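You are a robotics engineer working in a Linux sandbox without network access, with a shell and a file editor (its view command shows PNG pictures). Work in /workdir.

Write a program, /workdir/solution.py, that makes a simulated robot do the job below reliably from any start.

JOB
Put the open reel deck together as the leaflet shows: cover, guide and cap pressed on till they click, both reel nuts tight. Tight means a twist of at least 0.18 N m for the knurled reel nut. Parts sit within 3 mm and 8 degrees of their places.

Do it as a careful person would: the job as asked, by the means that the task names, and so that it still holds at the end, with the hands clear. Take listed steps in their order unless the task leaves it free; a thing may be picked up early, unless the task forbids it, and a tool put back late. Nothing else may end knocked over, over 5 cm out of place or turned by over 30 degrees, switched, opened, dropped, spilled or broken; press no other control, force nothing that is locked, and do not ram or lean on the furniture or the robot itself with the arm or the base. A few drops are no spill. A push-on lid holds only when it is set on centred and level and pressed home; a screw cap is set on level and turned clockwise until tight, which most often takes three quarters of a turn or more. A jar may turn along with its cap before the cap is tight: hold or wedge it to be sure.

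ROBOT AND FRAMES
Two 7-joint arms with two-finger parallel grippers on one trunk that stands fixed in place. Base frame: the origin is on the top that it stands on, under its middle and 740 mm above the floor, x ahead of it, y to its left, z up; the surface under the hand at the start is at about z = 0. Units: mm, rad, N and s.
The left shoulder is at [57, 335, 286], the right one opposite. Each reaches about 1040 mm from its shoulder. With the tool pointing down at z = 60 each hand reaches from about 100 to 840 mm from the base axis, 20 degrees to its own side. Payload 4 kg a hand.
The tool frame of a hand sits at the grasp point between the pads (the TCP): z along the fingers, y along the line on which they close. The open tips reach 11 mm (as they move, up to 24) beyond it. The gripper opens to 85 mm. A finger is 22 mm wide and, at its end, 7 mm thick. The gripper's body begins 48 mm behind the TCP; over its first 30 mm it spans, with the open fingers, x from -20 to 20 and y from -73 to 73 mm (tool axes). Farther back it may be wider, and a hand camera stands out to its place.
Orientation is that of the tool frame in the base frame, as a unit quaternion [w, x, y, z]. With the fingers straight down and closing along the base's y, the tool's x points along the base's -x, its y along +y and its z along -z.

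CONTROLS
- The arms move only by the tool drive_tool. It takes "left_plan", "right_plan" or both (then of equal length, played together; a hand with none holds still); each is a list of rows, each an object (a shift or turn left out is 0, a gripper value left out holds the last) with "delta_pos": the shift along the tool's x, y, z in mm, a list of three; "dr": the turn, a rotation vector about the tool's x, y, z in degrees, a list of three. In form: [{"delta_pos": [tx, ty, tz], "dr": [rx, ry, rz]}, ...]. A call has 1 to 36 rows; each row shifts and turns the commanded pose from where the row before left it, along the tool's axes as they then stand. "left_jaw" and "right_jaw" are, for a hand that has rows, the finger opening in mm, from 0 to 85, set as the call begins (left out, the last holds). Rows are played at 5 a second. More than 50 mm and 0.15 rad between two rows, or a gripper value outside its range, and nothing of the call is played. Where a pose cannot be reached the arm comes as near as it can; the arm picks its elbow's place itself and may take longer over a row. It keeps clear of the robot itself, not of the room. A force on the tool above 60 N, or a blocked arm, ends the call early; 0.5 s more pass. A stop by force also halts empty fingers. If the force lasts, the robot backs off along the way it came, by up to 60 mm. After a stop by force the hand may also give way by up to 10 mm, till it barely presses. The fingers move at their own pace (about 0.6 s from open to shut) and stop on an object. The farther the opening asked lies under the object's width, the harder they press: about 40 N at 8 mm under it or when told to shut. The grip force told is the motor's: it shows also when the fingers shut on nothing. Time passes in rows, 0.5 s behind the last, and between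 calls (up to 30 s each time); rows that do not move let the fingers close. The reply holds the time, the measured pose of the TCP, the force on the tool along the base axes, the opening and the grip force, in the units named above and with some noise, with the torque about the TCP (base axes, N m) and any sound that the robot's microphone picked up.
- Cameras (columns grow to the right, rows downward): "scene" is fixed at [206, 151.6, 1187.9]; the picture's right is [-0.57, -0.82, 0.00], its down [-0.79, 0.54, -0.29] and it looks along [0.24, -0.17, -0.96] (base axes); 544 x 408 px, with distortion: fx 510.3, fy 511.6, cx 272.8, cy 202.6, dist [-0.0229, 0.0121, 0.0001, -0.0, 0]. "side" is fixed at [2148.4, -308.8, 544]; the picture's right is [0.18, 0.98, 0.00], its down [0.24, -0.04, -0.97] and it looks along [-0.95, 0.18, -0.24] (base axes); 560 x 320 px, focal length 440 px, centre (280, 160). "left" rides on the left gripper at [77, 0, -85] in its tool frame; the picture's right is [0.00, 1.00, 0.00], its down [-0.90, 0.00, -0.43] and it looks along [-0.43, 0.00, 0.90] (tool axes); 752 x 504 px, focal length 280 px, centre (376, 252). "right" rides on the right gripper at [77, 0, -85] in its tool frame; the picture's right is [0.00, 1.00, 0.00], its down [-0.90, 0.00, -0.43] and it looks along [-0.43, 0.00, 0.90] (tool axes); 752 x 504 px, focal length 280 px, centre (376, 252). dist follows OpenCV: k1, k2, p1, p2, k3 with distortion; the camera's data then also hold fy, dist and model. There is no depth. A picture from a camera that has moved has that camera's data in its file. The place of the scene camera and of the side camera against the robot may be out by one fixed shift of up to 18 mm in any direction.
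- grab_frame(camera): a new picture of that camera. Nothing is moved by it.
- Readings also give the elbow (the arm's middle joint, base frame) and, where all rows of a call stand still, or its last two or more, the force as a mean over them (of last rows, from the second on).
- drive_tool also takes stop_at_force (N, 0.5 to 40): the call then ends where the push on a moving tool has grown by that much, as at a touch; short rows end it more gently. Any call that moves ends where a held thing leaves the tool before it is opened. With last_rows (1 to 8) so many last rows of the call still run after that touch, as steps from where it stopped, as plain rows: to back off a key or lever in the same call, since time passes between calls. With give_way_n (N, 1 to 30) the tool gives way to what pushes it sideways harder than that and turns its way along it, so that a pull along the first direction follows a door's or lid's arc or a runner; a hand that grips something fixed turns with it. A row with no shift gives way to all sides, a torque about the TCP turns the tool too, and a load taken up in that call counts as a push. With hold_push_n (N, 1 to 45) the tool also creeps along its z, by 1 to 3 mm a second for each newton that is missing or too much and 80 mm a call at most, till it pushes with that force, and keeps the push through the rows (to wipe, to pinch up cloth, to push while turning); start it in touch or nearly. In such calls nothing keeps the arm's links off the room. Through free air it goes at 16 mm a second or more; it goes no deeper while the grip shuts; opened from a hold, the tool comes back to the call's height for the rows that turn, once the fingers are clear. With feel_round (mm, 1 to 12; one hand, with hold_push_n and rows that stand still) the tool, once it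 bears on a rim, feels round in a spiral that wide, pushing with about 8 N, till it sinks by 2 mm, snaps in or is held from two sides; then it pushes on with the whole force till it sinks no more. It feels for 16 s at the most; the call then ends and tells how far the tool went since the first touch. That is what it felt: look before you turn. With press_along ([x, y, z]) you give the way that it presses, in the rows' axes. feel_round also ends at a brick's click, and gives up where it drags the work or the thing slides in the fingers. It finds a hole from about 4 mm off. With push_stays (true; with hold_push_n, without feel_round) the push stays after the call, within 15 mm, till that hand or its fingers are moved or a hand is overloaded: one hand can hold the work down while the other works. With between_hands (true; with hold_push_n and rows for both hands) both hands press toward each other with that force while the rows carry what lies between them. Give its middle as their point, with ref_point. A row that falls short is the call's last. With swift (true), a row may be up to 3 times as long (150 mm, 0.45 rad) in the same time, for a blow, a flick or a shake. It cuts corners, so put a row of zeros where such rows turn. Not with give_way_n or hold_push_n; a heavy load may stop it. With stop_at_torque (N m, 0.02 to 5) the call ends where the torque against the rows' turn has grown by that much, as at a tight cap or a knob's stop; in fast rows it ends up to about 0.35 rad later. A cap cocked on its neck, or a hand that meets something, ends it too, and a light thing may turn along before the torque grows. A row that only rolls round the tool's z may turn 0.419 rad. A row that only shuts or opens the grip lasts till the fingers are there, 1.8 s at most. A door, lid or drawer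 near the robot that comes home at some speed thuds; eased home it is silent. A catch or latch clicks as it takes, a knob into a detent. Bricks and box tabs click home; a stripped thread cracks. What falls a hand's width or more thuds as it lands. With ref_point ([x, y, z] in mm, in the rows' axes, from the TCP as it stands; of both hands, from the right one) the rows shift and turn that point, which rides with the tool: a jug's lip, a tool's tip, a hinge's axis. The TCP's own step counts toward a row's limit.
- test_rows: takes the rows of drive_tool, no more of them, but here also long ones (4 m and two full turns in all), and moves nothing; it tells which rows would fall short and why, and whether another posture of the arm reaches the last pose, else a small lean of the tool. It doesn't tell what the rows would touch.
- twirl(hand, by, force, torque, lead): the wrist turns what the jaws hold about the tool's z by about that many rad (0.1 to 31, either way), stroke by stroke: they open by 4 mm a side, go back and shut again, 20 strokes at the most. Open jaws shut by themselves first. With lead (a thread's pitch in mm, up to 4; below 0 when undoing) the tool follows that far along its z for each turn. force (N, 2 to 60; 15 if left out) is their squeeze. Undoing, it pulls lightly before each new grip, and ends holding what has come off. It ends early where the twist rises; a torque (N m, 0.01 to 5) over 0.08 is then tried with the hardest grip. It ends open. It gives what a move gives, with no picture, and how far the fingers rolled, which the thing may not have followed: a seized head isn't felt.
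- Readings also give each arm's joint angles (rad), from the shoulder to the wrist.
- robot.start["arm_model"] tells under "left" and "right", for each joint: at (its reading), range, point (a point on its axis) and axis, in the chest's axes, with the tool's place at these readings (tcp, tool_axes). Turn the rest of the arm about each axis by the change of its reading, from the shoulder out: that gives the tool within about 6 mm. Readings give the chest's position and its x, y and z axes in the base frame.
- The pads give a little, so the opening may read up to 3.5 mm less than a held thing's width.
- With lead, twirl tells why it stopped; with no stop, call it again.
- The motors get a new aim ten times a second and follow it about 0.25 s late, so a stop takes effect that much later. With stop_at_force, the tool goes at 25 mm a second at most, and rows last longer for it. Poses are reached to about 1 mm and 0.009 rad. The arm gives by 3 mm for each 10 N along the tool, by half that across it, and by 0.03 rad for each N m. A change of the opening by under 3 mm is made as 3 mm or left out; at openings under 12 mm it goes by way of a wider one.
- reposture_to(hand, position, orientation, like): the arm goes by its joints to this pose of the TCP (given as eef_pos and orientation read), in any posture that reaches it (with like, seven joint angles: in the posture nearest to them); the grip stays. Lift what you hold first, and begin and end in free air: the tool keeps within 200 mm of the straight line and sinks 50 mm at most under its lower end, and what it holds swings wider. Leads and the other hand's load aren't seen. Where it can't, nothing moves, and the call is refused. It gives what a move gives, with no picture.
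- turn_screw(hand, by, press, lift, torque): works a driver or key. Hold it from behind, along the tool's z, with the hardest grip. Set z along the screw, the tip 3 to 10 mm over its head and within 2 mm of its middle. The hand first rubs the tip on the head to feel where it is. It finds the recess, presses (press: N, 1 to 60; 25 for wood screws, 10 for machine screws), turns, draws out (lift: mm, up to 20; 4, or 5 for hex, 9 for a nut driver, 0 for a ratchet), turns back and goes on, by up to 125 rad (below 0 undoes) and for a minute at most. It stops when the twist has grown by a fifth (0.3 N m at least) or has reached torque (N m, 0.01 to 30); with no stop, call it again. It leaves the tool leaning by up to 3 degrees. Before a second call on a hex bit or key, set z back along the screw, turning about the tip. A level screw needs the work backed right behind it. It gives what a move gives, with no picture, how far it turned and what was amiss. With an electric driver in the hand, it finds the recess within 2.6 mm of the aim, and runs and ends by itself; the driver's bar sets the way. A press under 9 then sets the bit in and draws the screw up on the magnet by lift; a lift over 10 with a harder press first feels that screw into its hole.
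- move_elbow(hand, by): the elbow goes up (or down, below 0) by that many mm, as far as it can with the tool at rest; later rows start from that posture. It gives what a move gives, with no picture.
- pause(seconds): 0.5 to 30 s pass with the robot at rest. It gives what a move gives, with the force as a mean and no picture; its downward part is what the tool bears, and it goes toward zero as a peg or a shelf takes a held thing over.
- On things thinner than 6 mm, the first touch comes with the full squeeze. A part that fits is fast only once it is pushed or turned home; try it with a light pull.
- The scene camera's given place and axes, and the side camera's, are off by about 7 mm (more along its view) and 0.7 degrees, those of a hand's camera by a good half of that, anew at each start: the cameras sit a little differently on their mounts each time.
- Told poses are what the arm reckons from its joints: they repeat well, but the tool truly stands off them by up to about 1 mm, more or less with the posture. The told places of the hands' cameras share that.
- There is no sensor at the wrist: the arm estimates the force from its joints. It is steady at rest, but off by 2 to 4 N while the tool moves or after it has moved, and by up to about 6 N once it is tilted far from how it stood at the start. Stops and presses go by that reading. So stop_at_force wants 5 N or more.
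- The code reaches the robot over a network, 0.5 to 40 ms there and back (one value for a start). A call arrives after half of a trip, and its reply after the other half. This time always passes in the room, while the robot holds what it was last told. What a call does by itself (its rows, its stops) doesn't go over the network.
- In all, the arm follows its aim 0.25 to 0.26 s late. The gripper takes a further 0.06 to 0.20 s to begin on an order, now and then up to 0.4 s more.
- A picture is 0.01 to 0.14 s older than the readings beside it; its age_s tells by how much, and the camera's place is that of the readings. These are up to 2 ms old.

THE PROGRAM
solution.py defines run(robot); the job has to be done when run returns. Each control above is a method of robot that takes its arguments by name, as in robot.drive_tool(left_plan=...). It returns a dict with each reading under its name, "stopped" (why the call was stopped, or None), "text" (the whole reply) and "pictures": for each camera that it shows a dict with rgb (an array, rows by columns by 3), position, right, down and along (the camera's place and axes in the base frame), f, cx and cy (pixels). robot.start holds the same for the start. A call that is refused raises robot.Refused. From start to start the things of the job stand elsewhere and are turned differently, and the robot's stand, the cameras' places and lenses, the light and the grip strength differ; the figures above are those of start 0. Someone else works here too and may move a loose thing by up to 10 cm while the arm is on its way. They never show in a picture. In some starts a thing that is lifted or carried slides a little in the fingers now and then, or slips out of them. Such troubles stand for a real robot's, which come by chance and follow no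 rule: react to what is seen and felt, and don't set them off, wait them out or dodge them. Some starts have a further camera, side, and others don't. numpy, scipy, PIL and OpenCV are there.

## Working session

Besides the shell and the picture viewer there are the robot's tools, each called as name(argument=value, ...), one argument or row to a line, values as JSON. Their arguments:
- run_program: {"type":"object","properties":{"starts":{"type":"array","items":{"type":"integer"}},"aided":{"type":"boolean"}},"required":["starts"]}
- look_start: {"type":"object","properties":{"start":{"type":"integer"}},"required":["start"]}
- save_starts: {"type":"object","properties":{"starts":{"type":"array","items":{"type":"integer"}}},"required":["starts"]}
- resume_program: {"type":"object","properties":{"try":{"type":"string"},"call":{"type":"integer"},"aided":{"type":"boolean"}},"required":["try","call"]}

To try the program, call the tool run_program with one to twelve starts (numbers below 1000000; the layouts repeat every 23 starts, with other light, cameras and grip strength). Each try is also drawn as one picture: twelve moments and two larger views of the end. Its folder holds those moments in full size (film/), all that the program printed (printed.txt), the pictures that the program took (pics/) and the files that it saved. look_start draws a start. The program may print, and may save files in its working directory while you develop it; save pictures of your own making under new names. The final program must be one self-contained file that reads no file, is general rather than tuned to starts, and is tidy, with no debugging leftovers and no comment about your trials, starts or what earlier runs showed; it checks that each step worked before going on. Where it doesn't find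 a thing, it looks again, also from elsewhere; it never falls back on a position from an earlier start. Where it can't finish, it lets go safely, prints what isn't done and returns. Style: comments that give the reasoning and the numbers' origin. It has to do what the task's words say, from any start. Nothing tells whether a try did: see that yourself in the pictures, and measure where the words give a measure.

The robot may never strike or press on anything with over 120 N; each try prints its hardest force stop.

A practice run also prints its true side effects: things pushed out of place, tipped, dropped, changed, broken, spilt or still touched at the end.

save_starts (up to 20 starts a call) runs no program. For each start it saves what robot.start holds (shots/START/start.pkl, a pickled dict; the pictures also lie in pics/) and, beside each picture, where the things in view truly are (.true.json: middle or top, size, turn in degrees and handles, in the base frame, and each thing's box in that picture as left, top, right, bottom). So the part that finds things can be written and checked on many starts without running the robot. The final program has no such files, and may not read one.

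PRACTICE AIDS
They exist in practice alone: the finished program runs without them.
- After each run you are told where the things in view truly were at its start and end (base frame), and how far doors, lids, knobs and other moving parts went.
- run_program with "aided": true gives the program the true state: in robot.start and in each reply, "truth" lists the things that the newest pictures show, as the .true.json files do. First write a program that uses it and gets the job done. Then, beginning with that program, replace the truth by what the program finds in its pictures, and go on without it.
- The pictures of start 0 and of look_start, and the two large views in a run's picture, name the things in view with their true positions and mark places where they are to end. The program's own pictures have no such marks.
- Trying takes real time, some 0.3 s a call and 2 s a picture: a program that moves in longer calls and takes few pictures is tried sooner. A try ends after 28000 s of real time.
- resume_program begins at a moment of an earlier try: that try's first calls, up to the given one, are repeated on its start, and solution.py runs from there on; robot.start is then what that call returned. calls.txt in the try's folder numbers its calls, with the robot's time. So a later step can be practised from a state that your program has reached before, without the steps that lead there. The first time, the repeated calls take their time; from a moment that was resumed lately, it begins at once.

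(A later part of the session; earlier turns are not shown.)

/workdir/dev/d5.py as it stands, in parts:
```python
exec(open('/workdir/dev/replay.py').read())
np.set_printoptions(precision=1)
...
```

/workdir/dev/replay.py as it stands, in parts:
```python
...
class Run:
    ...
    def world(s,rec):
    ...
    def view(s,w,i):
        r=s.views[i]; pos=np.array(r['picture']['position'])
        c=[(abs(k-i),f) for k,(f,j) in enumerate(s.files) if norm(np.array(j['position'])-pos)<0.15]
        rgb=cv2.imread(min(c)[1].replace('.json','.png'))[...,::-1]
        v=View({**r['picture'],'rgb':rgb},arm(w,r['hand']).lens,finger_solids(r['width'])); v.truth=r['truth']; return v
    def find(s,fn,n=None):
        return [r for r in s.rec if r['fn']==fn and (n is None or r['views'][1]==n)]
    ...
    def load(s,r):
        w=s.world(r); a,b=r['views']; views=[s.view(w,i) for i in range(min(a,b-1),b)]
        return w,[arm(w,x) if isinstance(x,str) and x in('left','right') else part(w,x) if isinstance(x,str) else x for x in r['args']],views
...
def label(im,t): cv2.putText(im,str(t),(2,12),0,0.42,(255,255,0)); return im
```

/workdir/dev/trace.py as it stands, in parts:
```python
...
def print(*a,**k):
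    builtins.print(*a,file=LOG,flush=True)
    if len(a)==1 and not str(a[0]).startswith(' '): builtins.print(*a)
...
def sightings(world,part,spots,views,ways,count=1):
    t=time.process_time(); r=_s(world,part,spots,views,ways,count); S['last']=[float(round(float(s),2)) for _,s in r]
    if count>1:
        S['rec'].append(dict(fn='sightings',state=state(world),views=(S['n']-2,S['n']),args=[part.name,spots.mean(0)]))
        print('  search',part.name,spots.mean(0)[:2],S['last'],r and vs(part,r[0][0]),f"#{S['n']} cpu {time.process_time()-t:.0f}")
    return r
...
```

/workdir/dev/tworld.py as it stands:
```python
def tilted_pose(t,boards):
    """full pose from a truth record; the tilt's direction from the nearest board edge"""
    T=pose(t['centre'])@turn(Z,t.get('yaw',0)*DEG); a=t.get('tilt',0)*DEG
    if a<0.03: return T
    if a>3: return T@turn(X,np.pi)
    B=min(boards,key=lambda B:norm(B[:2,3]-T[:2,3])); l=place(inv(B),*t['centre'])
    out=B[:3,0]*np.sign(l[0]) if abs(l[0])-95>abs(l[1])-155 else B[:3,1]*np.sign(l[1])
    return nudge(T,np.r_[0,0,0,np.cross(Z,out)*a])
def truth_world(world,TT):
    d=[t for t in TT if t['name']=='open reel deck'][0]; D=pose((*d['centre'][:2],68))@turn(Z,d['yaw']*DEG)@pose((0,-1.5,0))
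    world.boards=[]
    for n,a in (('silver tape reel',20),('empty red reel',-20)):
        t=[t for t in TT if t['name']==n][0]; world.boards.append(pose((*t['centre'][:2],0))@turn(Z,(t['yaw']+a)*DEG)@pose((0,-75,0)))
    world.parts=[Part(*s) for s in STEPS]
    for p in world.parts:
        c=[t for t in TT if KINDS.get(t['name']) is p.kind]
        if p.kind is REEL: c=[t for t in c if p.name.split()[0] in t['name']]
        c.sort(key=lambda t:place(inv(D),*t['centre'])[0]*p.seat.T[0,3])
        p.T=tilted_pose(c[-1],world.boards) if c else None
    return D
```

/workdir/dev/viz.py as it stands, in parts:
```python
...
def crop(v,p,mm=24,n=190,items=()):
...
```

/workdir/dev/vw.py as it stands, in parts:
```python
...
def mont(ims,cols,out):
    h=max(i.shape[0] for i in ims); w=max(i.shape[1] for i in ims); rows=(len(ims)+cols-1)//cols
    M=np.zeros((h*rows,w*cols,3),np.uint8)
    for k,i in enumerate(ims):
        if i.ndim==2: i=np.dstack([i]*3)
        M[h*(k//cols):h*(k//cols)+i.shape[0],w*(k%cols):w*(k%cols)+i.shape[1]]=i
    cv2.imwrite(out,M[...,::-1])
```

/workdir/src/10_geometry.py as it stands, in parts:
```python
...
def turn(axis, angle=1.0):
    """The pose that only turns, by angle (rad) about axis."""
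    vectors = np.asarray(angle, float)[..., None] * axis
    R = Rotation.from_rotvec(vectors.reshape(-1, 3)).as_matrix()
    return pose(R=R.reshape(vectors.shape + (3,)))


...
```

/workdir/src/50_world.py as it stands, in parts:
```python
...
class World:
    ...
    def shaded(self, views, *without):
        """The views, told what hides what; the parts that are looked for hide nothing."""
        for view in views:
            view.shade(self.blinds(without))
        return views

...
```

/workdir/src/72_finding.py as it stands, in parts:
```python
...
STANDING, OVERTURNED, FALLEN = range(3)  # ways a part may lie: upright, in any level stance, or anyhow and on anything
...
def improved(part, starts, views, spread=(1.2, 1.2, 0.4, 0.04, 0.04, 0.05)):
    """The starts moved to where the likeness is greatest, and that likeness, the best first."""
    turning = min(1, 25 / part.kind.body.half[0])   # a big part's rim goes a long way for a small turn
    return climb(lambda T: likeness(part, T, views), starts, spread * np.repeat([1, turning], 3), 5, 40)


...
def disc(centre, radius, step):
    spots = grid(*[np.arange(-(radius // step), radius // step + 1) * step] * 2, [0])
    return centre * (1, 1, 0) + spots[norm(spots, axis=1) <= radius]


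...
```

```bash
cd /workdir && cat runs/018_start36/log.txt | cut -c1-220; cat dev/vw.py; cat dev/chaos.py
```

```text
survey missing [] t97 #20 cpu 76
  inspect l head cover True [0.95] n2 shift 1.3 tilt 0  true-est [-0.5  0.5  0.4] tilt 0 t186 #22
head cover: left seat pitch 0 w 35/51 cost 0
  hold w 34.8 d [ 0.2  0.1 -2.8] r [-0.1  0.1 -0.3] true-est [-1.4 -0.5 -1.4] tilt 0 t211 #24
  deck d [-0.4 -0. ]
  lower seat [ 0.3 -0.4  3. ] F [-0.2  1.1  1.5] touch
  push 20 [ 0.6 -0.7  2.4] F [-4.9  6.4 20. ]  
  push 30 [ 0.6 -0.4  1.6] F [-9.3 12.1 30.5] SNAP 
  inspect l head cover True [1.06] n2 shift 0.4 tilt 0  true-est [-0.7  0.1 -0.1] tilt 0 t235 #26
  inspect l pinch roller True [1.01] n2 shift 0.1 tilt 0  true-est [-0.5  0.1 -0.6] tilt 0 t245 #28
pinch roller: left seat pitch 0 w 26/42 cost 3
  hold w 25.2 d [-1.7  0.4 -0.2] r [ 0.  -0.1  0. ] true-est [0.7 0.8 0.6] tilt 1 t277 #30
  deck d [-0.2 -0.1]
  lower seat [ 0.1 -0.7 19.6] F [-0.9  0.5  0.7] touch
  feel 10 [ 0.1 -0.3 13.6] F [-1.5  0.9  1.4]  it sank and bears again, or is held from two sides
  inspect l pinch roller True [0.89] n2 shift 15.0 tilt 0  true-est [-0.6  0.3 -0.5] tilt 1 t296 #32
pinch roller: left seat pitch 0 w 26/42 cost 2
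  hold w 25.9 d [ 0.1  0.2 -1.4] r [ 0.1 -0.1 -0. ] true-est [-0.3  0.1 -1.3] tilt 1 t318 #34
  deck d [-0.2 -0.2]
  lower seat [-0.4 -0.5  2. ] F [-1.4  1.   1.6] touch
  inspect l pinch roller True [0.84] n2 shift 1.0 tilt 0  true-est [-0.9  0.9 -0.6] tilt 0 t336 #36
  inspect r tape guide True [0.94] n2 shift 0.9 tilt 0 hole 1.2 true-est [ 1.7 -0.1  0.6] tilt 0 t352 #38
tape guide: right seat pitch 0 w 24/40 cost 1
  hold w 23.7 d [ 0.   0.1 -3. ] r [-0.  0. -0.] true-est [-0.5 -0.2 -2.1] tilt 0 t378 #40
  deck d [-0.3 -0. ]
  lower seat [ 0.2 -0.5  4.1] F [-0.6 -0.4 -0.5] touch
  push 20 [ 0.6 -0.7  2.8] F [-4.1 -2.8 19.2] SNAP 
  inspect r tape guide True [1.22] n2 shift 0.6 tilt 0 hole -1.4 true-est [ 0.4 -0.6  0.3] tilt 0 t398 #42
  inspect r roller cap True [0.94] n2 shift 2.4 tilt 0 hole -2.3 true-est [ 1.2 -0.8  1.2] tilt 0 t407 #44
roller cap: right seat pitch 0 w 19/35 cost 2
  hold w 18.9 d [-0.   0.1 -3. ] r [-0. -0. -0.] true-est [ 0.4  0.1 -2.4] tilt 3 t436 #46
  deck d [-0.6 -0.2]
  hold w 18.9 d [0. 0. 0.] r [0. 0. 0.] true-est [-0.3 -0.2 -2.4] tilt 4 t441 #47
  deck d [-0.1 -0.1]
  lower upright [-0.7  0.2  0.1] 
  inspect r roller cap True [1.13] n2 shift 2.3 tilt 0 hole -1.6 true-est [0.9 0.  0.4] tilt 0 t456 #49
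roller cap: right seat pitch 0 w 19/35 cost 2
  hold w 18.9 d [-0.1  0.1 -1.6] r [-0.  -0.1 -0. ] true-est [ 0.1 -0.7 -0.7] tilt 0 t477 #51
  deck d [-0.4 -0.4]
  lower seat [ 0.3 -0.3  2.3] F [0.  0.8 0.3] touch
  feel 10 [-0.1 -0.8  1.2] F [-0.9 -1.4 -0.7] SNAP it sank and bears again, or is held from two sides
  inspect r roller cap True [0.96] n2 shift 0.6 tilt 0 hole -1.7 true-est [ 0.3 -0.7 -0.1] tilt 0 t499 #53
the right arm finds no clear way; trying again
  inspect r supply platter False [0.33] n2 true-est [ 0.6 -1.3  0.4] tilt 0 t527 #57
the supply platter is not where it was; trying again
  search supply platter [ 118.4 -247.7] [0.91, 0.27, 0.24] true-est [ 0.6 -1.1  0.7] tilt 0 #59 cpu 2
  inspect r supply platter False [0.26] n2 true-est [ 0.6 -1.1  0.7] tilt 0 t562 #61
  search supply platter [  85.3 -313.4] [0.95, 0.27] true-est [ 0.9 -1.  -0.2] tilt 0 #63 cpu 2
  inspect r supply platter False [0.3] n2 true-est [ 0.9 -1.  -0.2] tilt 0 t607 #65
  search supply platter [ 224.5 -199.2] [0.7, 0.4, 0.37] true-est [ 1.3 -0.5 -0.1] tilt 0 #67 cpu 3
  inspect r supply platter False [0.3] n2 true-est [ 1.3 -0.5 -0.1] tilt 0 t632 #69
  search supply platter [110.3 -60. ] [0.39, 0.29, 0.29] true-est [ 128.8 -234.7   -9.7] tilt 0 #71 cpu 4
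  search supply platter [ 199.5 -452.5] [0.15, 0.15, 0.14] true-est [-24.4 122.6 -10.5] tilt 0 #73 cpu 3
  search supply platter [ 338.6 -338.3] [0.29, 0.15, 0.14] true-est [-274.5  -17.   -16.5] tilt 0 #75 cpu 3
  search supply platter [ -53.9 -427.5] [0.28, 0.17, 0.14] true-est [133.8  53.   -9.2] tilt 0 #77 cpu 1
  search supply platter [-168.  -288.4] [0.24, 0.22, 0.16] true-est [263.  -86.8   9.5] tilt 0 #79 cpu 2
  search supply platter [363.6 -85. ] [0.37, 0.33, 0.28] true-est [-252.5 -175.   -79.2] tilt 0 #81 cpu 3
  search supply platter [  60.3 -566.7] [0.15, 0.15, 0.14] true-est [114.4 278.1  -9.8] tilt 0 #83 cpu 1
  search supply platter [249.4  54.1] [0.31, 0.31, 0.29] true-est [-144.3 -204.   -12.1] tilt 0 #85 cpu 3
  search supply platter [ 477.8 -224.2] [0.43, 0.29, 0.27] true-est [-251.1   37.8  -21.2] tilt 0 #87 cpu 3
  inspect r supply platter False [0.17] n2 true-est [-251.1   37.8  -21.2] tilt 0 t792 #89
  search supply platter [502.8  29.2] [0.26, 0.24, 0.18] true-est [274.2 316.8 -71.6] tilt 0 #91 cpu 3
  search supply platter [388.6 168.3] [0.25, 0.19, 0.16] true-est [271.  221.2 -15. ] tilt 0 #93 cpu 3
  search supply platter [ 616.9 -110. ] [0.34, 0.21, 0.2] true-est [-391.7 -111.   -77.9] tilt 0 #95 cpu 3
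  search supply platter [641.9 143.3] [0.22, 0.2, 0.17] true-est [107.5 122.2 -33.4] tilt 0 #97 cpu 3
  search supply platter [527.7 282.5] [0.25, 0.2, 0.18] true-est [148.4  68.9 -33.3] tilt 0 #99 cpu 2
  search supply platter [756.1   4.2] [0.41, 0.28, 0.15] true-est [102.5 381.1 -85.6] tilt 0 #101 cpu 2
  search supply platter [781.1 257.5] [0.64, 0.39, 0.17] true-est [ -2.8   2.  -10. ] tilt 0 #103 cpu 2
  inspect l supply platter False [0.31] n2 true-est [ -2.8   2.  -10. ] tilt 0 t888 #105
  search supply platter [666.9 396.7] [0.44, 0.21] true-est [  1.2  -3.3 -12.4] tilt 0 #107 cpu 2
  inspect l supply platter False [0.3] n2 true-est [  1.2  -3.3 -12.4] tilt 0 t907 #109
  search supply platter [895.2 118.4] [0.13, 0.12, 0.12] true-est [-62.2 180.4 -28.6] tilt 0 #111 cpu 2
  search supply platter [920.2 371.7] [0.52, 0.13, 0.07] true-est [-16.1 -11.9 -24.8] tilt 0 #113 cpu 2
  inspect l supply platter False [0.33] n2 true-est [-16.1 -11.9 -24.8] tilt 0 t934 #115
  search supply platter [806.  510.8] [0.3, 0.12, 0.11] true-est [ -7.2 -14.6 -16.9] tilt 0 #117 cpu 3
  search supply platter [1034.4  232.5] [0.03, 0.02, 0.01] true-est [-397.3   67.3  -19.2] tilt 0 #119 cpu 2
the supply platter is nowhere to be seen
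Not done: supply platter, take-up platter, silver reel, red reel, supply nut, take-up nut
cpu 180 pics 119
import pickle,sys,cv2,numpy as np
def load(f):
    o=pickle.load(open(f,'rb')); return list(o['pictures'].values())[0]
def mont(ims,cols,out):
    h=max(i.shape[0] for i in ims); w=max(i.shape[1] for i in ims); rows=(len(ims)+cols-1)//cols
    M=np.zeros((h*rows,w*cols,3),np.uint8)
    for k,i in enumerate(ims):
        if i.ndim==2: i=np.dstack([i]*3)
        M[h*(k//cols):h*(k//cols)+i.shape[0],w*(k%cols):w*(k%cols)+i.shape[1]]=i
    cv2.imwrite(out,M[...,::-1])
import random
RND=random.Random(); S['drops']=collections.Counter(); S['searches']=0
_travel=Arm.travel
def travel(self,*goals):
    p=self.held
    if p and S.pop('fresh',False) and RND.random()<(1,0.25,0)[min(2,S['drops'][p.name])]:
        S['drops'][p.name]+=1
        path=next(filter(None,map(self.route,goals)),None)
        if path:
            k=RND.randrange(1,max(2,len(path)-1)); self.drive(path[:max(0,k-2)]); self.drive((path+path[-1:]*4)[max(0,k-2):k+2],self.width+8)
            self.drive([self.aim]*8); print('  DROP',p.name,f'{k}/{len(path)}',(inv(self.world.deck)@self.T@self.in_hand)[:3,3]); S['searches']=0
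            self.shut()
    _travel(self,*goals)
Arm.travel=travel
_pick=pick
def pick(plan,part):
    _pick(plan,part); S['fresh']=True
_sg=sightings
def sightings(world,part,spots,views,ways,count=1):
    if count>1:
        S['searches']+=1
        if S['searches']>5: raise GiveUp('too many searches')
    return _sg(world,part,spots,views,ways,count)
_adv=advance
def advance(world,part,attempt):
    try:
        if attempt>7: raise GiveUp('too many attempts')
        _adv(world,part,attempt)
    except GiveUp as e:
        print(f'CHAOS: skipped {part.name}: {e} #{S["n"]}'); part.fitted=True; S['searches']=0
```

```bash
cd /workdir && cat > dev/q1.py <<'E'
exec(open('/workdir/dev/replay.py').read())
R=Run('018_start36'); ims=[]
for i in (53,54,55,56,57,58,59,60,61,62,103,104):
    r=R.find('inspect',57)[0]; w=R.world(r); v=R.view(w,i)
    ims.append(label(cv2.resize(v.rgb,None,fx=.5,fy=.5,interpolation=cv2.INTER_AREA),i+1))
mont(ims,4,'v/a.png')
E
python3 dev/q1.py
```

```text
(no output)
```

View /workdir/v/a.png

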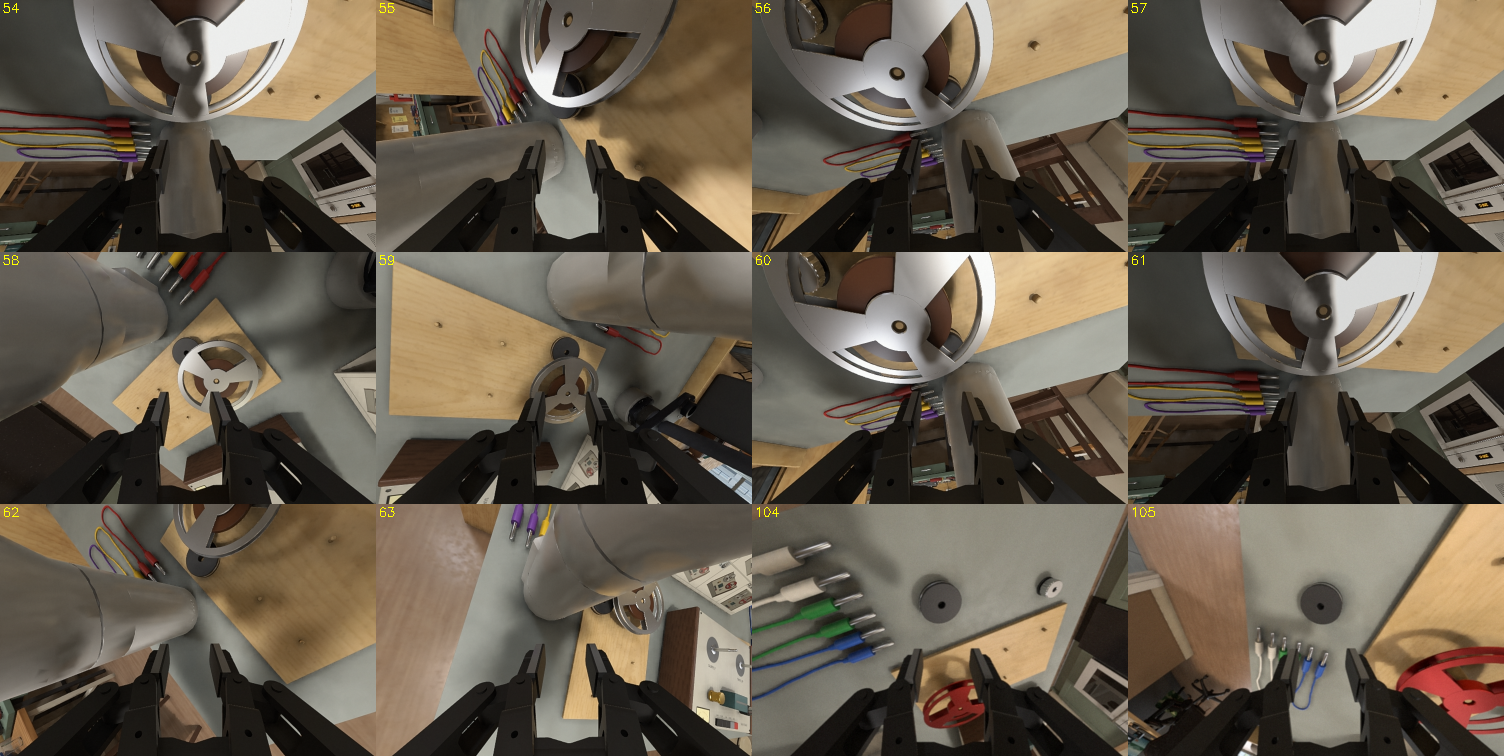

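```bash
cd /workdir && cat dev/t13.py dev/all13.sh dev/truth.py; cat runs/018_start37/log.txt | cut -c1-200
```

```text
exec(open('/workdir/dev/viz.py').read()); exec(open('/workdir/dev/fake.py').read()); exec(open('/workdir/dev/tworld.py').read())
ALL=pickle.load(open('dev/alltruth.pkl','rb'))
for s in map(int,sys.argv[1:]):
    r=Fake(s); TT=ALL[s]; t0=time.time()
    world=World(); world.arms=[Arm(r,h,world) for h in ('right','left')]
    for arm in world.arms: arm.retire()
    world.deck=truth_world(world,TT); L=tget(TT,'reel deck leaflet')
    world.leaflet=pose((*L[0]['centre'][:2],0))@turn(Z,L[0]['yaw']*DEG) if L else world.deck@pose((0,330,-68))
    for a in world.arms: a.deck=world.deck
    out=[]
    for p in world.parts:
        if p.T is None: out.append(p.name+' ?'); continue
        txt=''
        for k in range(5):
            t=time.time()
            arms=sorted(world.arms,key=lambda a:-a.chain.shoulder[1]*(p.T[1,3]-world.deck[1,3])) if k==0 else sorted(world.arms,key=lambda a:a is not pl.arm)
            pl=plan_pick(arms[0],p)
            if pl is None: 
                p2=plan_pick(arms[1],p)
                if p2 and (pl is None or p2.cost<pl.cost): pl=p2
            if pl is None:
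                reel=min(world.parts[6:8],key=lambda r:norm(r.T[:3,3]-p.T[:3,3])); rp=(plan_pick(arms[0],reel,[UPRIGHT]) or plan_pick(arms[1],reel,[UPRIGHT])) if norm(reel.T[:3,3]-p.T[:3,3])<140 else None
                if rp is None: txt+=' NONE'; break
                up=lift_off(world,reel,rp.T)[-1]; reel.T=choose_placing(rp.arm,reel,rp.grasp,rp.width,UPRIGHT,rp.arm.chain.posture(up),up)[0]; txt+=' PARK'; pl=rp; continue
            pitch=np.degrees(np.arccos(np.clip(-pl.grasp[2,2],-1,1))); T=pl.T
            txt+=f' {pl.arm.hand[0]}{pitch:.0f}/{np.degrees(np.arccos(np.clip(-T[2,2],-1,1))):.0f}'+('' if pl.goal==SEAT else pl.goal[0].upper())+('s' if gap(T,p.T@pl.grasp)[1]>0.1 else '')+f' c{pl.cost:.0f}'+(f' t{time.time()-t:.0f}' if time.time()-t>3 else '')
            up=lift_off(world,p,T)[-1]; q=pl.arm.chain.posture(up)
            res=choose_placing(pl.arm,p,pl.grasp,pl.width,pl.goal,q,up) if q is not None else None
            if res is None: txt+=' (noplace)'; p.T=world.deck@p.seat.T; break
            p.T=res[0]
            if pl.goal!=SEAT: fall=move(p.T,p.kind.balls[:,:3])[:,2].min()-68; p.T[2,3]-=fall; txt+=f' f{fall:.0f}'
            if pl.goal==SEAT: break
        out.append(p.name.split()[-1]+txt)
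    print(s,' | '.join(out),f'[{time.time()-t0:.0f}s]',flush=True)
cd /workdir; python3 dev/t13.py 0 1 2 3 4 5 6 7 8 9 10 11 > /tmp/a.txt 2>&1 & python3 dev/t13.py 12 13 14 15 16 17 18 19 20 21 22 > /tmp/b.txt 2>&1; wait; cat /tmp/a.txt /tmp/b.txt | sed -E 's/[a-z]+ [lr]0\/[0-9]+ c[0-5] \| //g; s/[a-z]+ [lr](15|30)\/[0-9]+ c[0-7] \| //g'
import json,glob
def truth(s):
    T={}
    for f in glob.glob(f'/workdir/shots/{s}/pics/*.true.json'):
        for t in json.load(open(f))['things']: T[(t['name'],tuple(t['centre']))]=t
    return [t for k,t in sorted(T.items())]
survey missing [] t93 #20 cpu 78
  inspect l head cover True [0.92] n2 shift 0.6 tilt 0  true-est [ 0.6 -1.  -0.5] tilt 0 t184 #22
head cover: left seat pitch 0 w 35/51 cost 0
  hold w 34.8 d [-0.2 -0.5  4.4] r [-0.   0.1 -0.4] true-est [ 0.3 -1.2 -1.3] tilt 0 t210 #24
  deck d [-0.4  0.3]
  hold w 34.8 d [0.  0.1 0. ] r [ 0.   0.2 -0. ] true-est [ 0.4 -1.  -1. ] tilt 0 t213 #25
  deck d [-0.5  0.1]
  lower seat [-0.2 -0.1  2.5] F [-0.6  1.5  1.5] touch
  push 20 [ 0.2 -0.6  1.7] F [-4.7  4.8 19.1]  
  push 30 [ 0.3 -0.   1. ] F [-8.7  9.1 29.9] SNAP 
  inspect l head cover True [1.12] n2 shift 0.6 tilt 180  true-est [ 0.8 -0.7 -0.5] tilt 0 t235 #27
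head cover: left lying pitch 135 w 35/51 cost 25
head cover: right lying pitch 135 w 35/51 cost 25
head cover: left lying pitch 135 w 35/51 cost 25
   ['heard: pop'] t256 #28
  hold w 35.2 d [0.2 0.1 0.1] r [ 0.1 -0.1 -0.1] true-est [ 0.3  0.3 -1.7] tilt 90 t263 #29
  deck d [ 0.7 -0.3]
  lower lying [-1.4 -0.4  0. ] 
  inspect l head cover True [1.13] n2 shift 1.7 tilt 90  true-est [ 1.1 -0.5 -0.7] tilt 90 t279 #31
head cover: left upright pitch 60 w 35/51 cost 11
  hold w 35.2 d [ 0.1 -0.   0.1] r [ 0.7  0.2 -0.4] true-est [ 0.5 -0.8  0.8] tilt 0 t306 #33
  deck d [ 0.5 -0.5]
  lower upright [ 0.5  0.8 -0.1] 
  inspect l head cover True [1.18] n2 shift 1.6 tilt 0  true-est [ 0.7 -1.  -0.6] tilt 0 t326 #35
head cover: left seat pitch 0 w 35/51 cost 0
  hold w 34.8 d [-1.3 -0.3  0.2] r [-0.2  0.2 -0.4] true-est [ 0.7 -0.9 -0.5] tilt 1 t350 #37
  deck d [-0.5  0. ]
  lower seat [-0.1 -0.3  3.5] F [0.1 2.1 0.6] touch
  push 20 [-0.5 -0.3  2.1] F [-5.9  6.5 19.6] SNAP 
  inspect l head cover True [1.13] n2 shift 0.8 tilt 180  true-est [ 0.8 -0.7 -0.8] tilt 0 t370 #39
head cover: left lying pitch 135 w 35/51 cost 25
head cover: right lying pitch 135 w 35/51 cost 25
head cover: left lying pitch 135 w 35/51 cost 25
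   ['heard: pop'] t393 #40
  hold w 34.8 d [ 1.5  0.1 -1.5] r [ 0.6  0.1 -0.3] true-est [ 0.4 -1.3 -1.7] tilt 90 t400 #41
  deck d [0.4 0.8]
  lower lying [1.3 0.8 0.5] 
  inspect l head cover True [0.97] n2 shift 1.4 tilt 90  true-est [ 0.5 -1.2 -0.4] tilt 90 t420 #43
head cover: left upright pitch 45 w 35/51 cost 11
  hold w 35.2 d [-1.5 -0.1 -0. ] r [-0.2 -0.1 -0.1] true-est [ 0.2 -0.1 -1. ] tilt 1 t446 #45
  deck d [0.2 0.2]
  lower upright [-1.   0.3  1.7] 
  inspect l head cover True [1.1] n2 shift 1.2 tilt 0  true-est [ 0.5 -0.4 -0.9] tilt 0 t462 #47
head cover: left seat pitch 0 w 35/51 cost 0
  hold w 34.8 d [-1.3 -0.4  0.2] r [ 0.   0.1 -0.6] true-est [ 1.1 -0.2 -0.4] tilt 0 t493 #49
  deck d [-0.3  0.3]
  lower seat [-0.5  0.4  2.1] F [-1.2  1.5  1.3] touch
  push 20 [-0.3 -0.7  1.5] F [-5.3  5.  20. ]  
  push 30 [-0.4 -0.2  0.5] F [-8.8  7.6 31.4] SNAP 
  inspect l head cover True [1.16] n2 shift 0.7 tilt 0  true-est [ 0.6 -0.7 -0.6] tilt 0 t518 #51
  inspect l pinch roller True [0.98] n2 shift 0.8 tilt 0  true-est [ 1.6 -0.8 -0.3] tilt 0 t529 #53
pinch roller: left seat pitch 0 w 26/42 cost 4
  hold w 26.0 d [ 0.2  0.2 -1.3] r [ 0. -0.  0.] true-est [ 1.4 -1.4 -0.4] tilt 0 t555 #55
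  deck d [-0.8 -0.4]
  lower seat [-0.9 -0.3  1. ] F [-2.2  0.8  7.5] 
  inspect l pinch roller True [0.95] n2 shift 1.1 tilt 0  true-est [ 0.8 -1.1 -0.3] tilt 0 t574 #57
  inspect r tape guide True [1.07] n2 shift 1.1 tilt 0 hole 1.4 true-est [ 0.3 -0.5  0.5] tilt 0 t588 #59
tape guide: right seat pitch 30 w 24/40 cost 6
  hold w 23.7 d [-0.1 -0.  -0. ] r [-0. -0.  0.] true-est [1.5 1.  0. ] tilt 4 t615 #61
  deck d [-0.2 -0. ]
  lower seat [-0.8 -0.2 10.6] F [-0.9 -0.1  1.8] touch
  feel 10 [-1.9  0.   1.6] F [-0.9  1.1  4.7]  it sank and bears again, or is held from two sides
  push 20 [-2.2  0.5 -0.2] F [-5.9 -1.2 19.4] SNAP 
  inspect r tape guide True [1.16] n2 shift 0.7 tilt 0 hole -1.3 true-est [-0.3 -0.1 -0.2] tilt 0 t639 #63
  inspect r roller cap True [0.85] n2 shift 0.9 tilt 180 hole 1.0 true-est [ 0.7 -0.3 -0.1] tilt 180 t650 #65
roller cap: right None
roller cap: left inverted pitch 165 w 19/35 cost 31
  inspect l roller cap True [1.16] n2 shift 0.7 tilt 180 hole -1.4 true-est [ 0.1 -0.2 -0.4] tilt 180 t673 #67
roller cap: left inverted pitch 165 w 19/35 cost 31
  hold w 18.5 d [-1.5  0.1 -0. ] r [-0.   0.2  0. ] true-est [ 2.3 -0.9 -0.7] tilt 179 t705 #69
  deck d [-0.2 -0.1]
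  lower inverted [-0.4 -0.1 -0.4] 
  inspect l roller cap True [1.16] n2 shift 1.3 tilt 180 hole 1.0 true-est [ 0.3 -1.5 -1. ] tilt 180 t718 #71
roller cap: left lying pitch 135 w 19/35 cost 25
roller cap: right lying pitch 135 w 19/35 cost 25
roller cap: left lying pitch 135 w 19/35 cost 25
  hold w 17.6 d [-0.  -0.2 -0. ] r [ 0. -0.  0.] true-est [ 0.1 -0.7 -1.7] tilt 91 t750 #73
  deck d [0.2 0.1]
  lower lying [-0.5 -0.1  0.1] 
  inspect l roller cap True [0.79] n4 shift 5.9 tilt 90 hole -3.6 true-est [ 0.8 -0.5 -1.2] tilt 85 t778 #77
roller cap: left lying pitch 90 w 19/35 cost 19
roller cap: right lying pitch 90 w 19/35 cost 19
roller cap: left lying pitch 90 w 19/35 cost 19
  hold w 18.9 d [ 0.2 -0.1 -3.1] r [-0.   4.1  0.1] true-est [ 0.6 -0.2 -3.2] tilt 85 t816 #79
  deck d [0.7 0.4]
  hold w 18.9 d [ 0.1 -0.   0.1] r [0.  0.1 0.1] true-est [-0.  -0.4 -2.4] tilt 89 t818 #80
  deck d [0.7 0.2]
  lower lying [-0.2 -0.2  0.4] 
  inspect l roller cap True [0.8] n4 shift 3.9 tilt 90 hole -3.6 true-est [ 1.2 -1.4 -1.4] tilt 85 t848 #84
roller cap: left lying pitch 90 w 19/35 cost 19
roller cap: right lying pitch 90 w 19/35 cost 19
roller cap: left lying pitch 90 w 19/35 cost 19
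  hold w 18.9 d [ 0.1  0.1 -0.3] r [-0.   4.2  0.1] true-est [ 1.6 -0.8 -0.2] tilt 86 t873 #86
  deck d [0.8 0.2]
  lower lying [ 0.6  0.2 -0.6] 
  inspect l roller cap True [0.79] n4 shift 1.6 tilt 84 hole -3.0 true-est [ 0.9 -0.8 -1.1] tilt 85 t902 #90
roller cap: left upright pitch 60 w 19/35 cost 19
roller cap: right upright pitch 60 w 19/35 cost 19
roller cap: left upright pitch 60 w 19/35 cost 19
  hold w 18.9 d [ 1.6  0.5 -1.5] r [ 0. -0.  0.] true-est [ 0.5 -1.8 -1.6] tilt 1 t932 #92
  deck d [0.1 0.8]
  lower upright [-0.3 -0.3 -0.1] 
  inspect l roller cap True [0.98] n2 shift 4.8 tilt 0 hole -0.9 true-est [ 1.3 -1.1  0.2] tilt 0 t950 #94
roller cap: left seat pitch 0 w 19/35 cost 2
  hold w 18.9 d [0.  0.2 0. ] r [ 0. -0.  0.] true-est [ 0.9 -0.4 -0. ] tilt 0 t969 #96
  deck d [-0.4 -0.4]
  lower seat [-0.2 -0.4  2. ] F [-0.7  1.1  1.8] touch
  push 20 [-0.1 -1.7 -2.9] F [-4.1  3.7 16.8] SNAP 
  inspect l roller cap True [1.07] n2 shift 0.4 tilt 0 hole -1.3 true-est [ 1.2 -0.8  0.4] tilt 0 t989 #98
  inspect r supply platter True [1.09] n2 shift 1.2 tilt 13  true-est [-0.6 -1.1 -0.9] tilt 13 t1001 #100
supply platter: right seat pitch 15 w 52/68 cost 5
  hold w 50.8 d [-0.4 -0.3 -0.3] r [ 0.2  0.2 -0. ] true-est [-0.5 -0.7 -0.3] tilt 0 t1026 #102
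  deck d [ 0.1 -0. ]
  lower seat [-0.1 -0.2  0.9] F [-1.   0.4  2.4] touch
  inspect r supply platter True [0.84] n2 shift 0.5 tilt 0  true-est [-0.1 -1.2 -0.4] tilt 0 t1045 #104
  inspect l take-up platter True [1.12] n2 shift 1.7 tilt 0  true-est [ 1.  -0.3 -0.7] tilt 0 t1070 #106
take-up platter: left seat pitch 15 w 52/68 cost 5
  hold w 51.2 d [ 0.2 -0.  -1.3] r [ 0.   0.1 -0. ] true-est [ 0.3 -0.2 -2. ] tilt 0 t1097 #108
  deck d [-0.3 -0.7]
  lower seat [ 0.6 -1.   2.2] F [-0.1  1.   0.9] touch
  inspect l take-up platter True [0.87] n2 shift 0.9 tilt 0  true-est [ 0.6 -1.  -0.6] tilt 0 t1117 #110
  inspect r silver reel True [1.02] n2 shift 2.0 tilt 0  true-est [ 0.  -0.4 -0.3] tilt 0 t1131 #112
silver reel: right seat pitch 0 w 10/17 cost 0
  hold w 8.1 d [ 0.4  0.3 -0.1] r [-0.3 -0.3  0.1] true-est [-0.3  0.1 -0.4] tilt 1 t1158 #114
  deck d [ 0.6 -0. ]
  lower seat [ 0.2  0.1 -0.7] F [-1.  -2.1  5.6] 
  inspect r silver reel True [0.99] n2 shift 0.7 tilt 0  true-est [-0.1 -0.  -0.7] tilt 0 t1176 #116
  inspect l red reel True [1.07] n2 shift 0.8 tilt 0  true-est [ 1.3 -0.9 -0.1] tilt 0 t1192 #118
red reel: left seat pitch 0 w 10/17 cost 0
  hold w 8.5 d [-0.3 -0.1 -0.3] r [-0.2 -0.3 -0.9] true-est [ 0.1 -0.9 -0.8] tilt 1 t1216 #120
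  deck d [ 0. -0.]
  lower seat [ 0.4 -1.  -0.3] F [-0.5  0.9  4.4] 
  inspect l red reel True [1.03] n2 shift 0.6 tilt 0  true-est [ 0.7 -0.4  0. ] tilt 0 t1234 #122
  inspect r supply nut True [0.95] n2 shift 0.3 tilt 25  true-est [-0.5 -0.7 -0.6] tilt 27 t1248 #124
supply nut: right seat pitch 0 w 25/41 cost 8
  hold w 24.8 d [0.  0.  4.5] r [-0. -0.  0.] true-est [0.9 1.1 2. ] tilt 3 t1277 #126
  deck d [ 0.  -0.5]
  hold w 24.8 d [ 0.  -0.1  0. ] r [-0.  0.  0.] true-est [1.9 1.  1.4] tilt 3 t1278 #127
  deck d [-0.1 -0.3]
  lower seat [-0.1  0.1  8.1] F [ 0.1 -0.4  1.6] touch
  feel 10 [-2.3 -0.1  3.4] F [-0.5  0.4  1.3]  it sank and bears again, or is held from two sides
  twirl [ 7.4 -0.1  2.3] F [-0.7  0.5  1.5] 12.566 None
  twirl [ 7.7 -0.2 -0.4] F [-0.3 -1.3  1.7] 12.566 None
  twirl [ 6.9 -0.4 -3.1] F [-1.7 -0.3  1.5] 12.566 None
  twirl [-2.7  0.9 -1. ] F [ 0.  -0.9  0.7] 0.035 the twist at the wrist rose to the torque asked for
  inspect r supply nut True [0.92] n2 shift 0.5 tilt 0  true-est [ 0.  -0.5 -0.9] tilt 0 t1496 #129
  inspect l take-up nut True [1.03] n2 shift 0.3 tilt 0  true-est [ 1.7 -1.3 -0.1] tilt 0 t1514 #131
take-up nut: left seat pitch 0 w 25/41 cost 11
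  hold w 25.2 d [-0.1  0.1  1.4] r [-0. -0.  0.] true-est [ 0.6 -0.6 -1.1] tilt 5 t1538 #133
  deck d [-0.1 -0.7]
  lower seat [-0.2 -1.2 10.7] F [ 0.4  0.9 -0.2] touch
  feel 10 [ 0.8 -1.4  6.4] F [-1.1  0.6 -0.4]  it sank and bears again, or is held from two sides
  twirl [ 1.3 -1.5  4.3] F [-0.6  1.   0.6] 12.566 None
  twirl [ 1.2 -1.5  1.7] F [-0.6  0.4 -1. ] 12.566 None
  twirl [ 0.8 -1.7 -0.1] F [-1.5  1.6 -0.1] 12.566 None
  twirl [ 0.8 -0.8  1.3] F [-0.4  1.1  0.4] 0.192 the twist at the wrist rose to the torque asked for
  inspect l take-up nut True [0.87] n2 shift 0.6 tilt 0  true-est [ 1.4 -0.8 -0.9] tilt 0 t1752 #135
The deck is put together.
cpu 156 pics 135
```

```bash
cd /workdir && cat > dev/q2.py <<'E'
exec(open('/workdir/dev/replay.py').read())
ims=[]
for name in sorted(glob.glob('runs/01[678]_*')):
    R=Run(name.split('/')[1])
    for r in R.find('inspect'):
        if r['args'][1]!='head cover': continue
        w,a,views=R.load(r); p=a[1]; w.shaded(views,p)
        t=[t for t in views[-1].truth if t['name']=='head cover']
        if not t: continue
        t=t[0]
        found=sightings(w,p,disc(a[2][:3,3],14,2),views,FALLEN)
        if not found: continue
        T,s=found[0]; T2,s2=improved(p,[T@turn(X,np.pi)],views)
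        print(name,r['views'],'true tilt',t['tilt'],'est',round(np.degrees(np.arccos(T[2,2]))),round(s,2),'flipped',s2.round(2))
        if t['tilt']>120 or '37' in name: ims+=[label(crop(v,T[:3,3],50),f"{name[-2:]} {t['tilt']}") for v in views[:2]]
mont(ims[:40],8,'v/a.png')
E
python3 dev/q2.py
```

```text
runs/016_start11 (20, 22) true tilt 0 est 0 0.97 flipped [0.92]
runs/016_start11 (25, 27) true tilt 0 est 0 1.17 flipped [1.1]
runs/016_start5 (20, 22) true tilt 12 est 12 0.92 flipped [0.86]
runs/016_start5 (24, 26) true tilt 0 est 0 1.18 flipped [1.09]
runs/017_start21 (20, 22) true tilt 0 est 2 1.02 flipped [0.94]
runs/017_start21 (25, 27) true tilt 90 est 92 0.96 flipped [0.94]
runs/017_start21 (29, 31) true tilt 90 est 89 1.16 flipped [1.16]
runs/017_start21 (33, 35) true tilt 0 est 1 1.21 flipped [1.13]
runs/017_start21 (38, 40) true tilt 6 est 6 0.98 flipped [0.93]
runs/017_start21 (42, 44) true tilt 0 est 1 1.19 flipped [1.11]
runs/017_start9 (20, 22) true tilt 14 est 15 1.27 flipped [1.17]
runs/017_start9 (25, 27) true tilt 0 est 2 1.09 flipped [1.01]
runs/017_start9 (29, 31) true tilt 0 est 0 1.18 flipped [1.1]
runs/018_start23 (20, 22) true tilt 0 est 1 1.21 flipped [1.12]
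runs/018_start23 (24, 26) true tilt 0 est 0 1.18 flipped [1.1]
runs/018_start24 (20, 22) true tilt 14 est 16 0.98 flipped [0.94]
runs/018_start24 (24, 26) true tilt 0 est 2 1.1 flipped [1.03]
runs/018_start29 (20, 22) true tilt 0 est 3 0.83 flipped [0.78]
runs/018_start29 (24, 26) true tilt 0 est 0 1.21 flipped [1.12]
runs/018_start30 (20, 22) true tilt 0 est 1 1.12 flipped [1.03]
runs/018_start30 (24, 26) true tilt 0 est 1 1.12 flipped [1.06]
runs/018_start33 (20, 22) true tilt 11 est 11 1.05 flipped [0.96]
runs/018_start33 (24, 26) true tilt 0 est 1 1.02 flipped [0.98]
runs/018_start33 (28, 30) true tilt 0 est 0 1.1 flipped [1.04]
runs/018_start35 (20, 22) true tilt 0 est 2 0.82 flipped [0.76]
runs/018_start35 (30, 32) true tilt 0 est 1 1.18 flipped [1.11]
runs/018_start36 (20, 22) true tilt 0 est 1 0.95 flipped [0.91]
runs/018_start36 (24, 26) true tilt 0 est 0 1.06 flipped [1.]
runs/018_start37 (20, 22) true tilt 0 est 1 0.92 flipped [0.87]
runs/018_start37 (25, 27) true tilt 0 est 179 1.12 flipped [1.21]
runs/018_start37 (29, 31) true tilt 90 est 91 1.13 flipped [1.14]
runs/018_start37 (33, 35) true tilt 0 est 2 1.18 flipped [1.11]
runs/018_start37 (37, 39) true tilt 0 est 180 1.13 flipped [1.21]
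runs/018_start37 (41, 43) true tilt 90 est 89 0.97 flipped [0.9]
runs/018_start37 (45, 47) true tilt 0 est 1 1.1 flipped [1.06]
runs/018_start37 (49, 51) true tilt 0 est 1 1.16 flipped [1.1]
```

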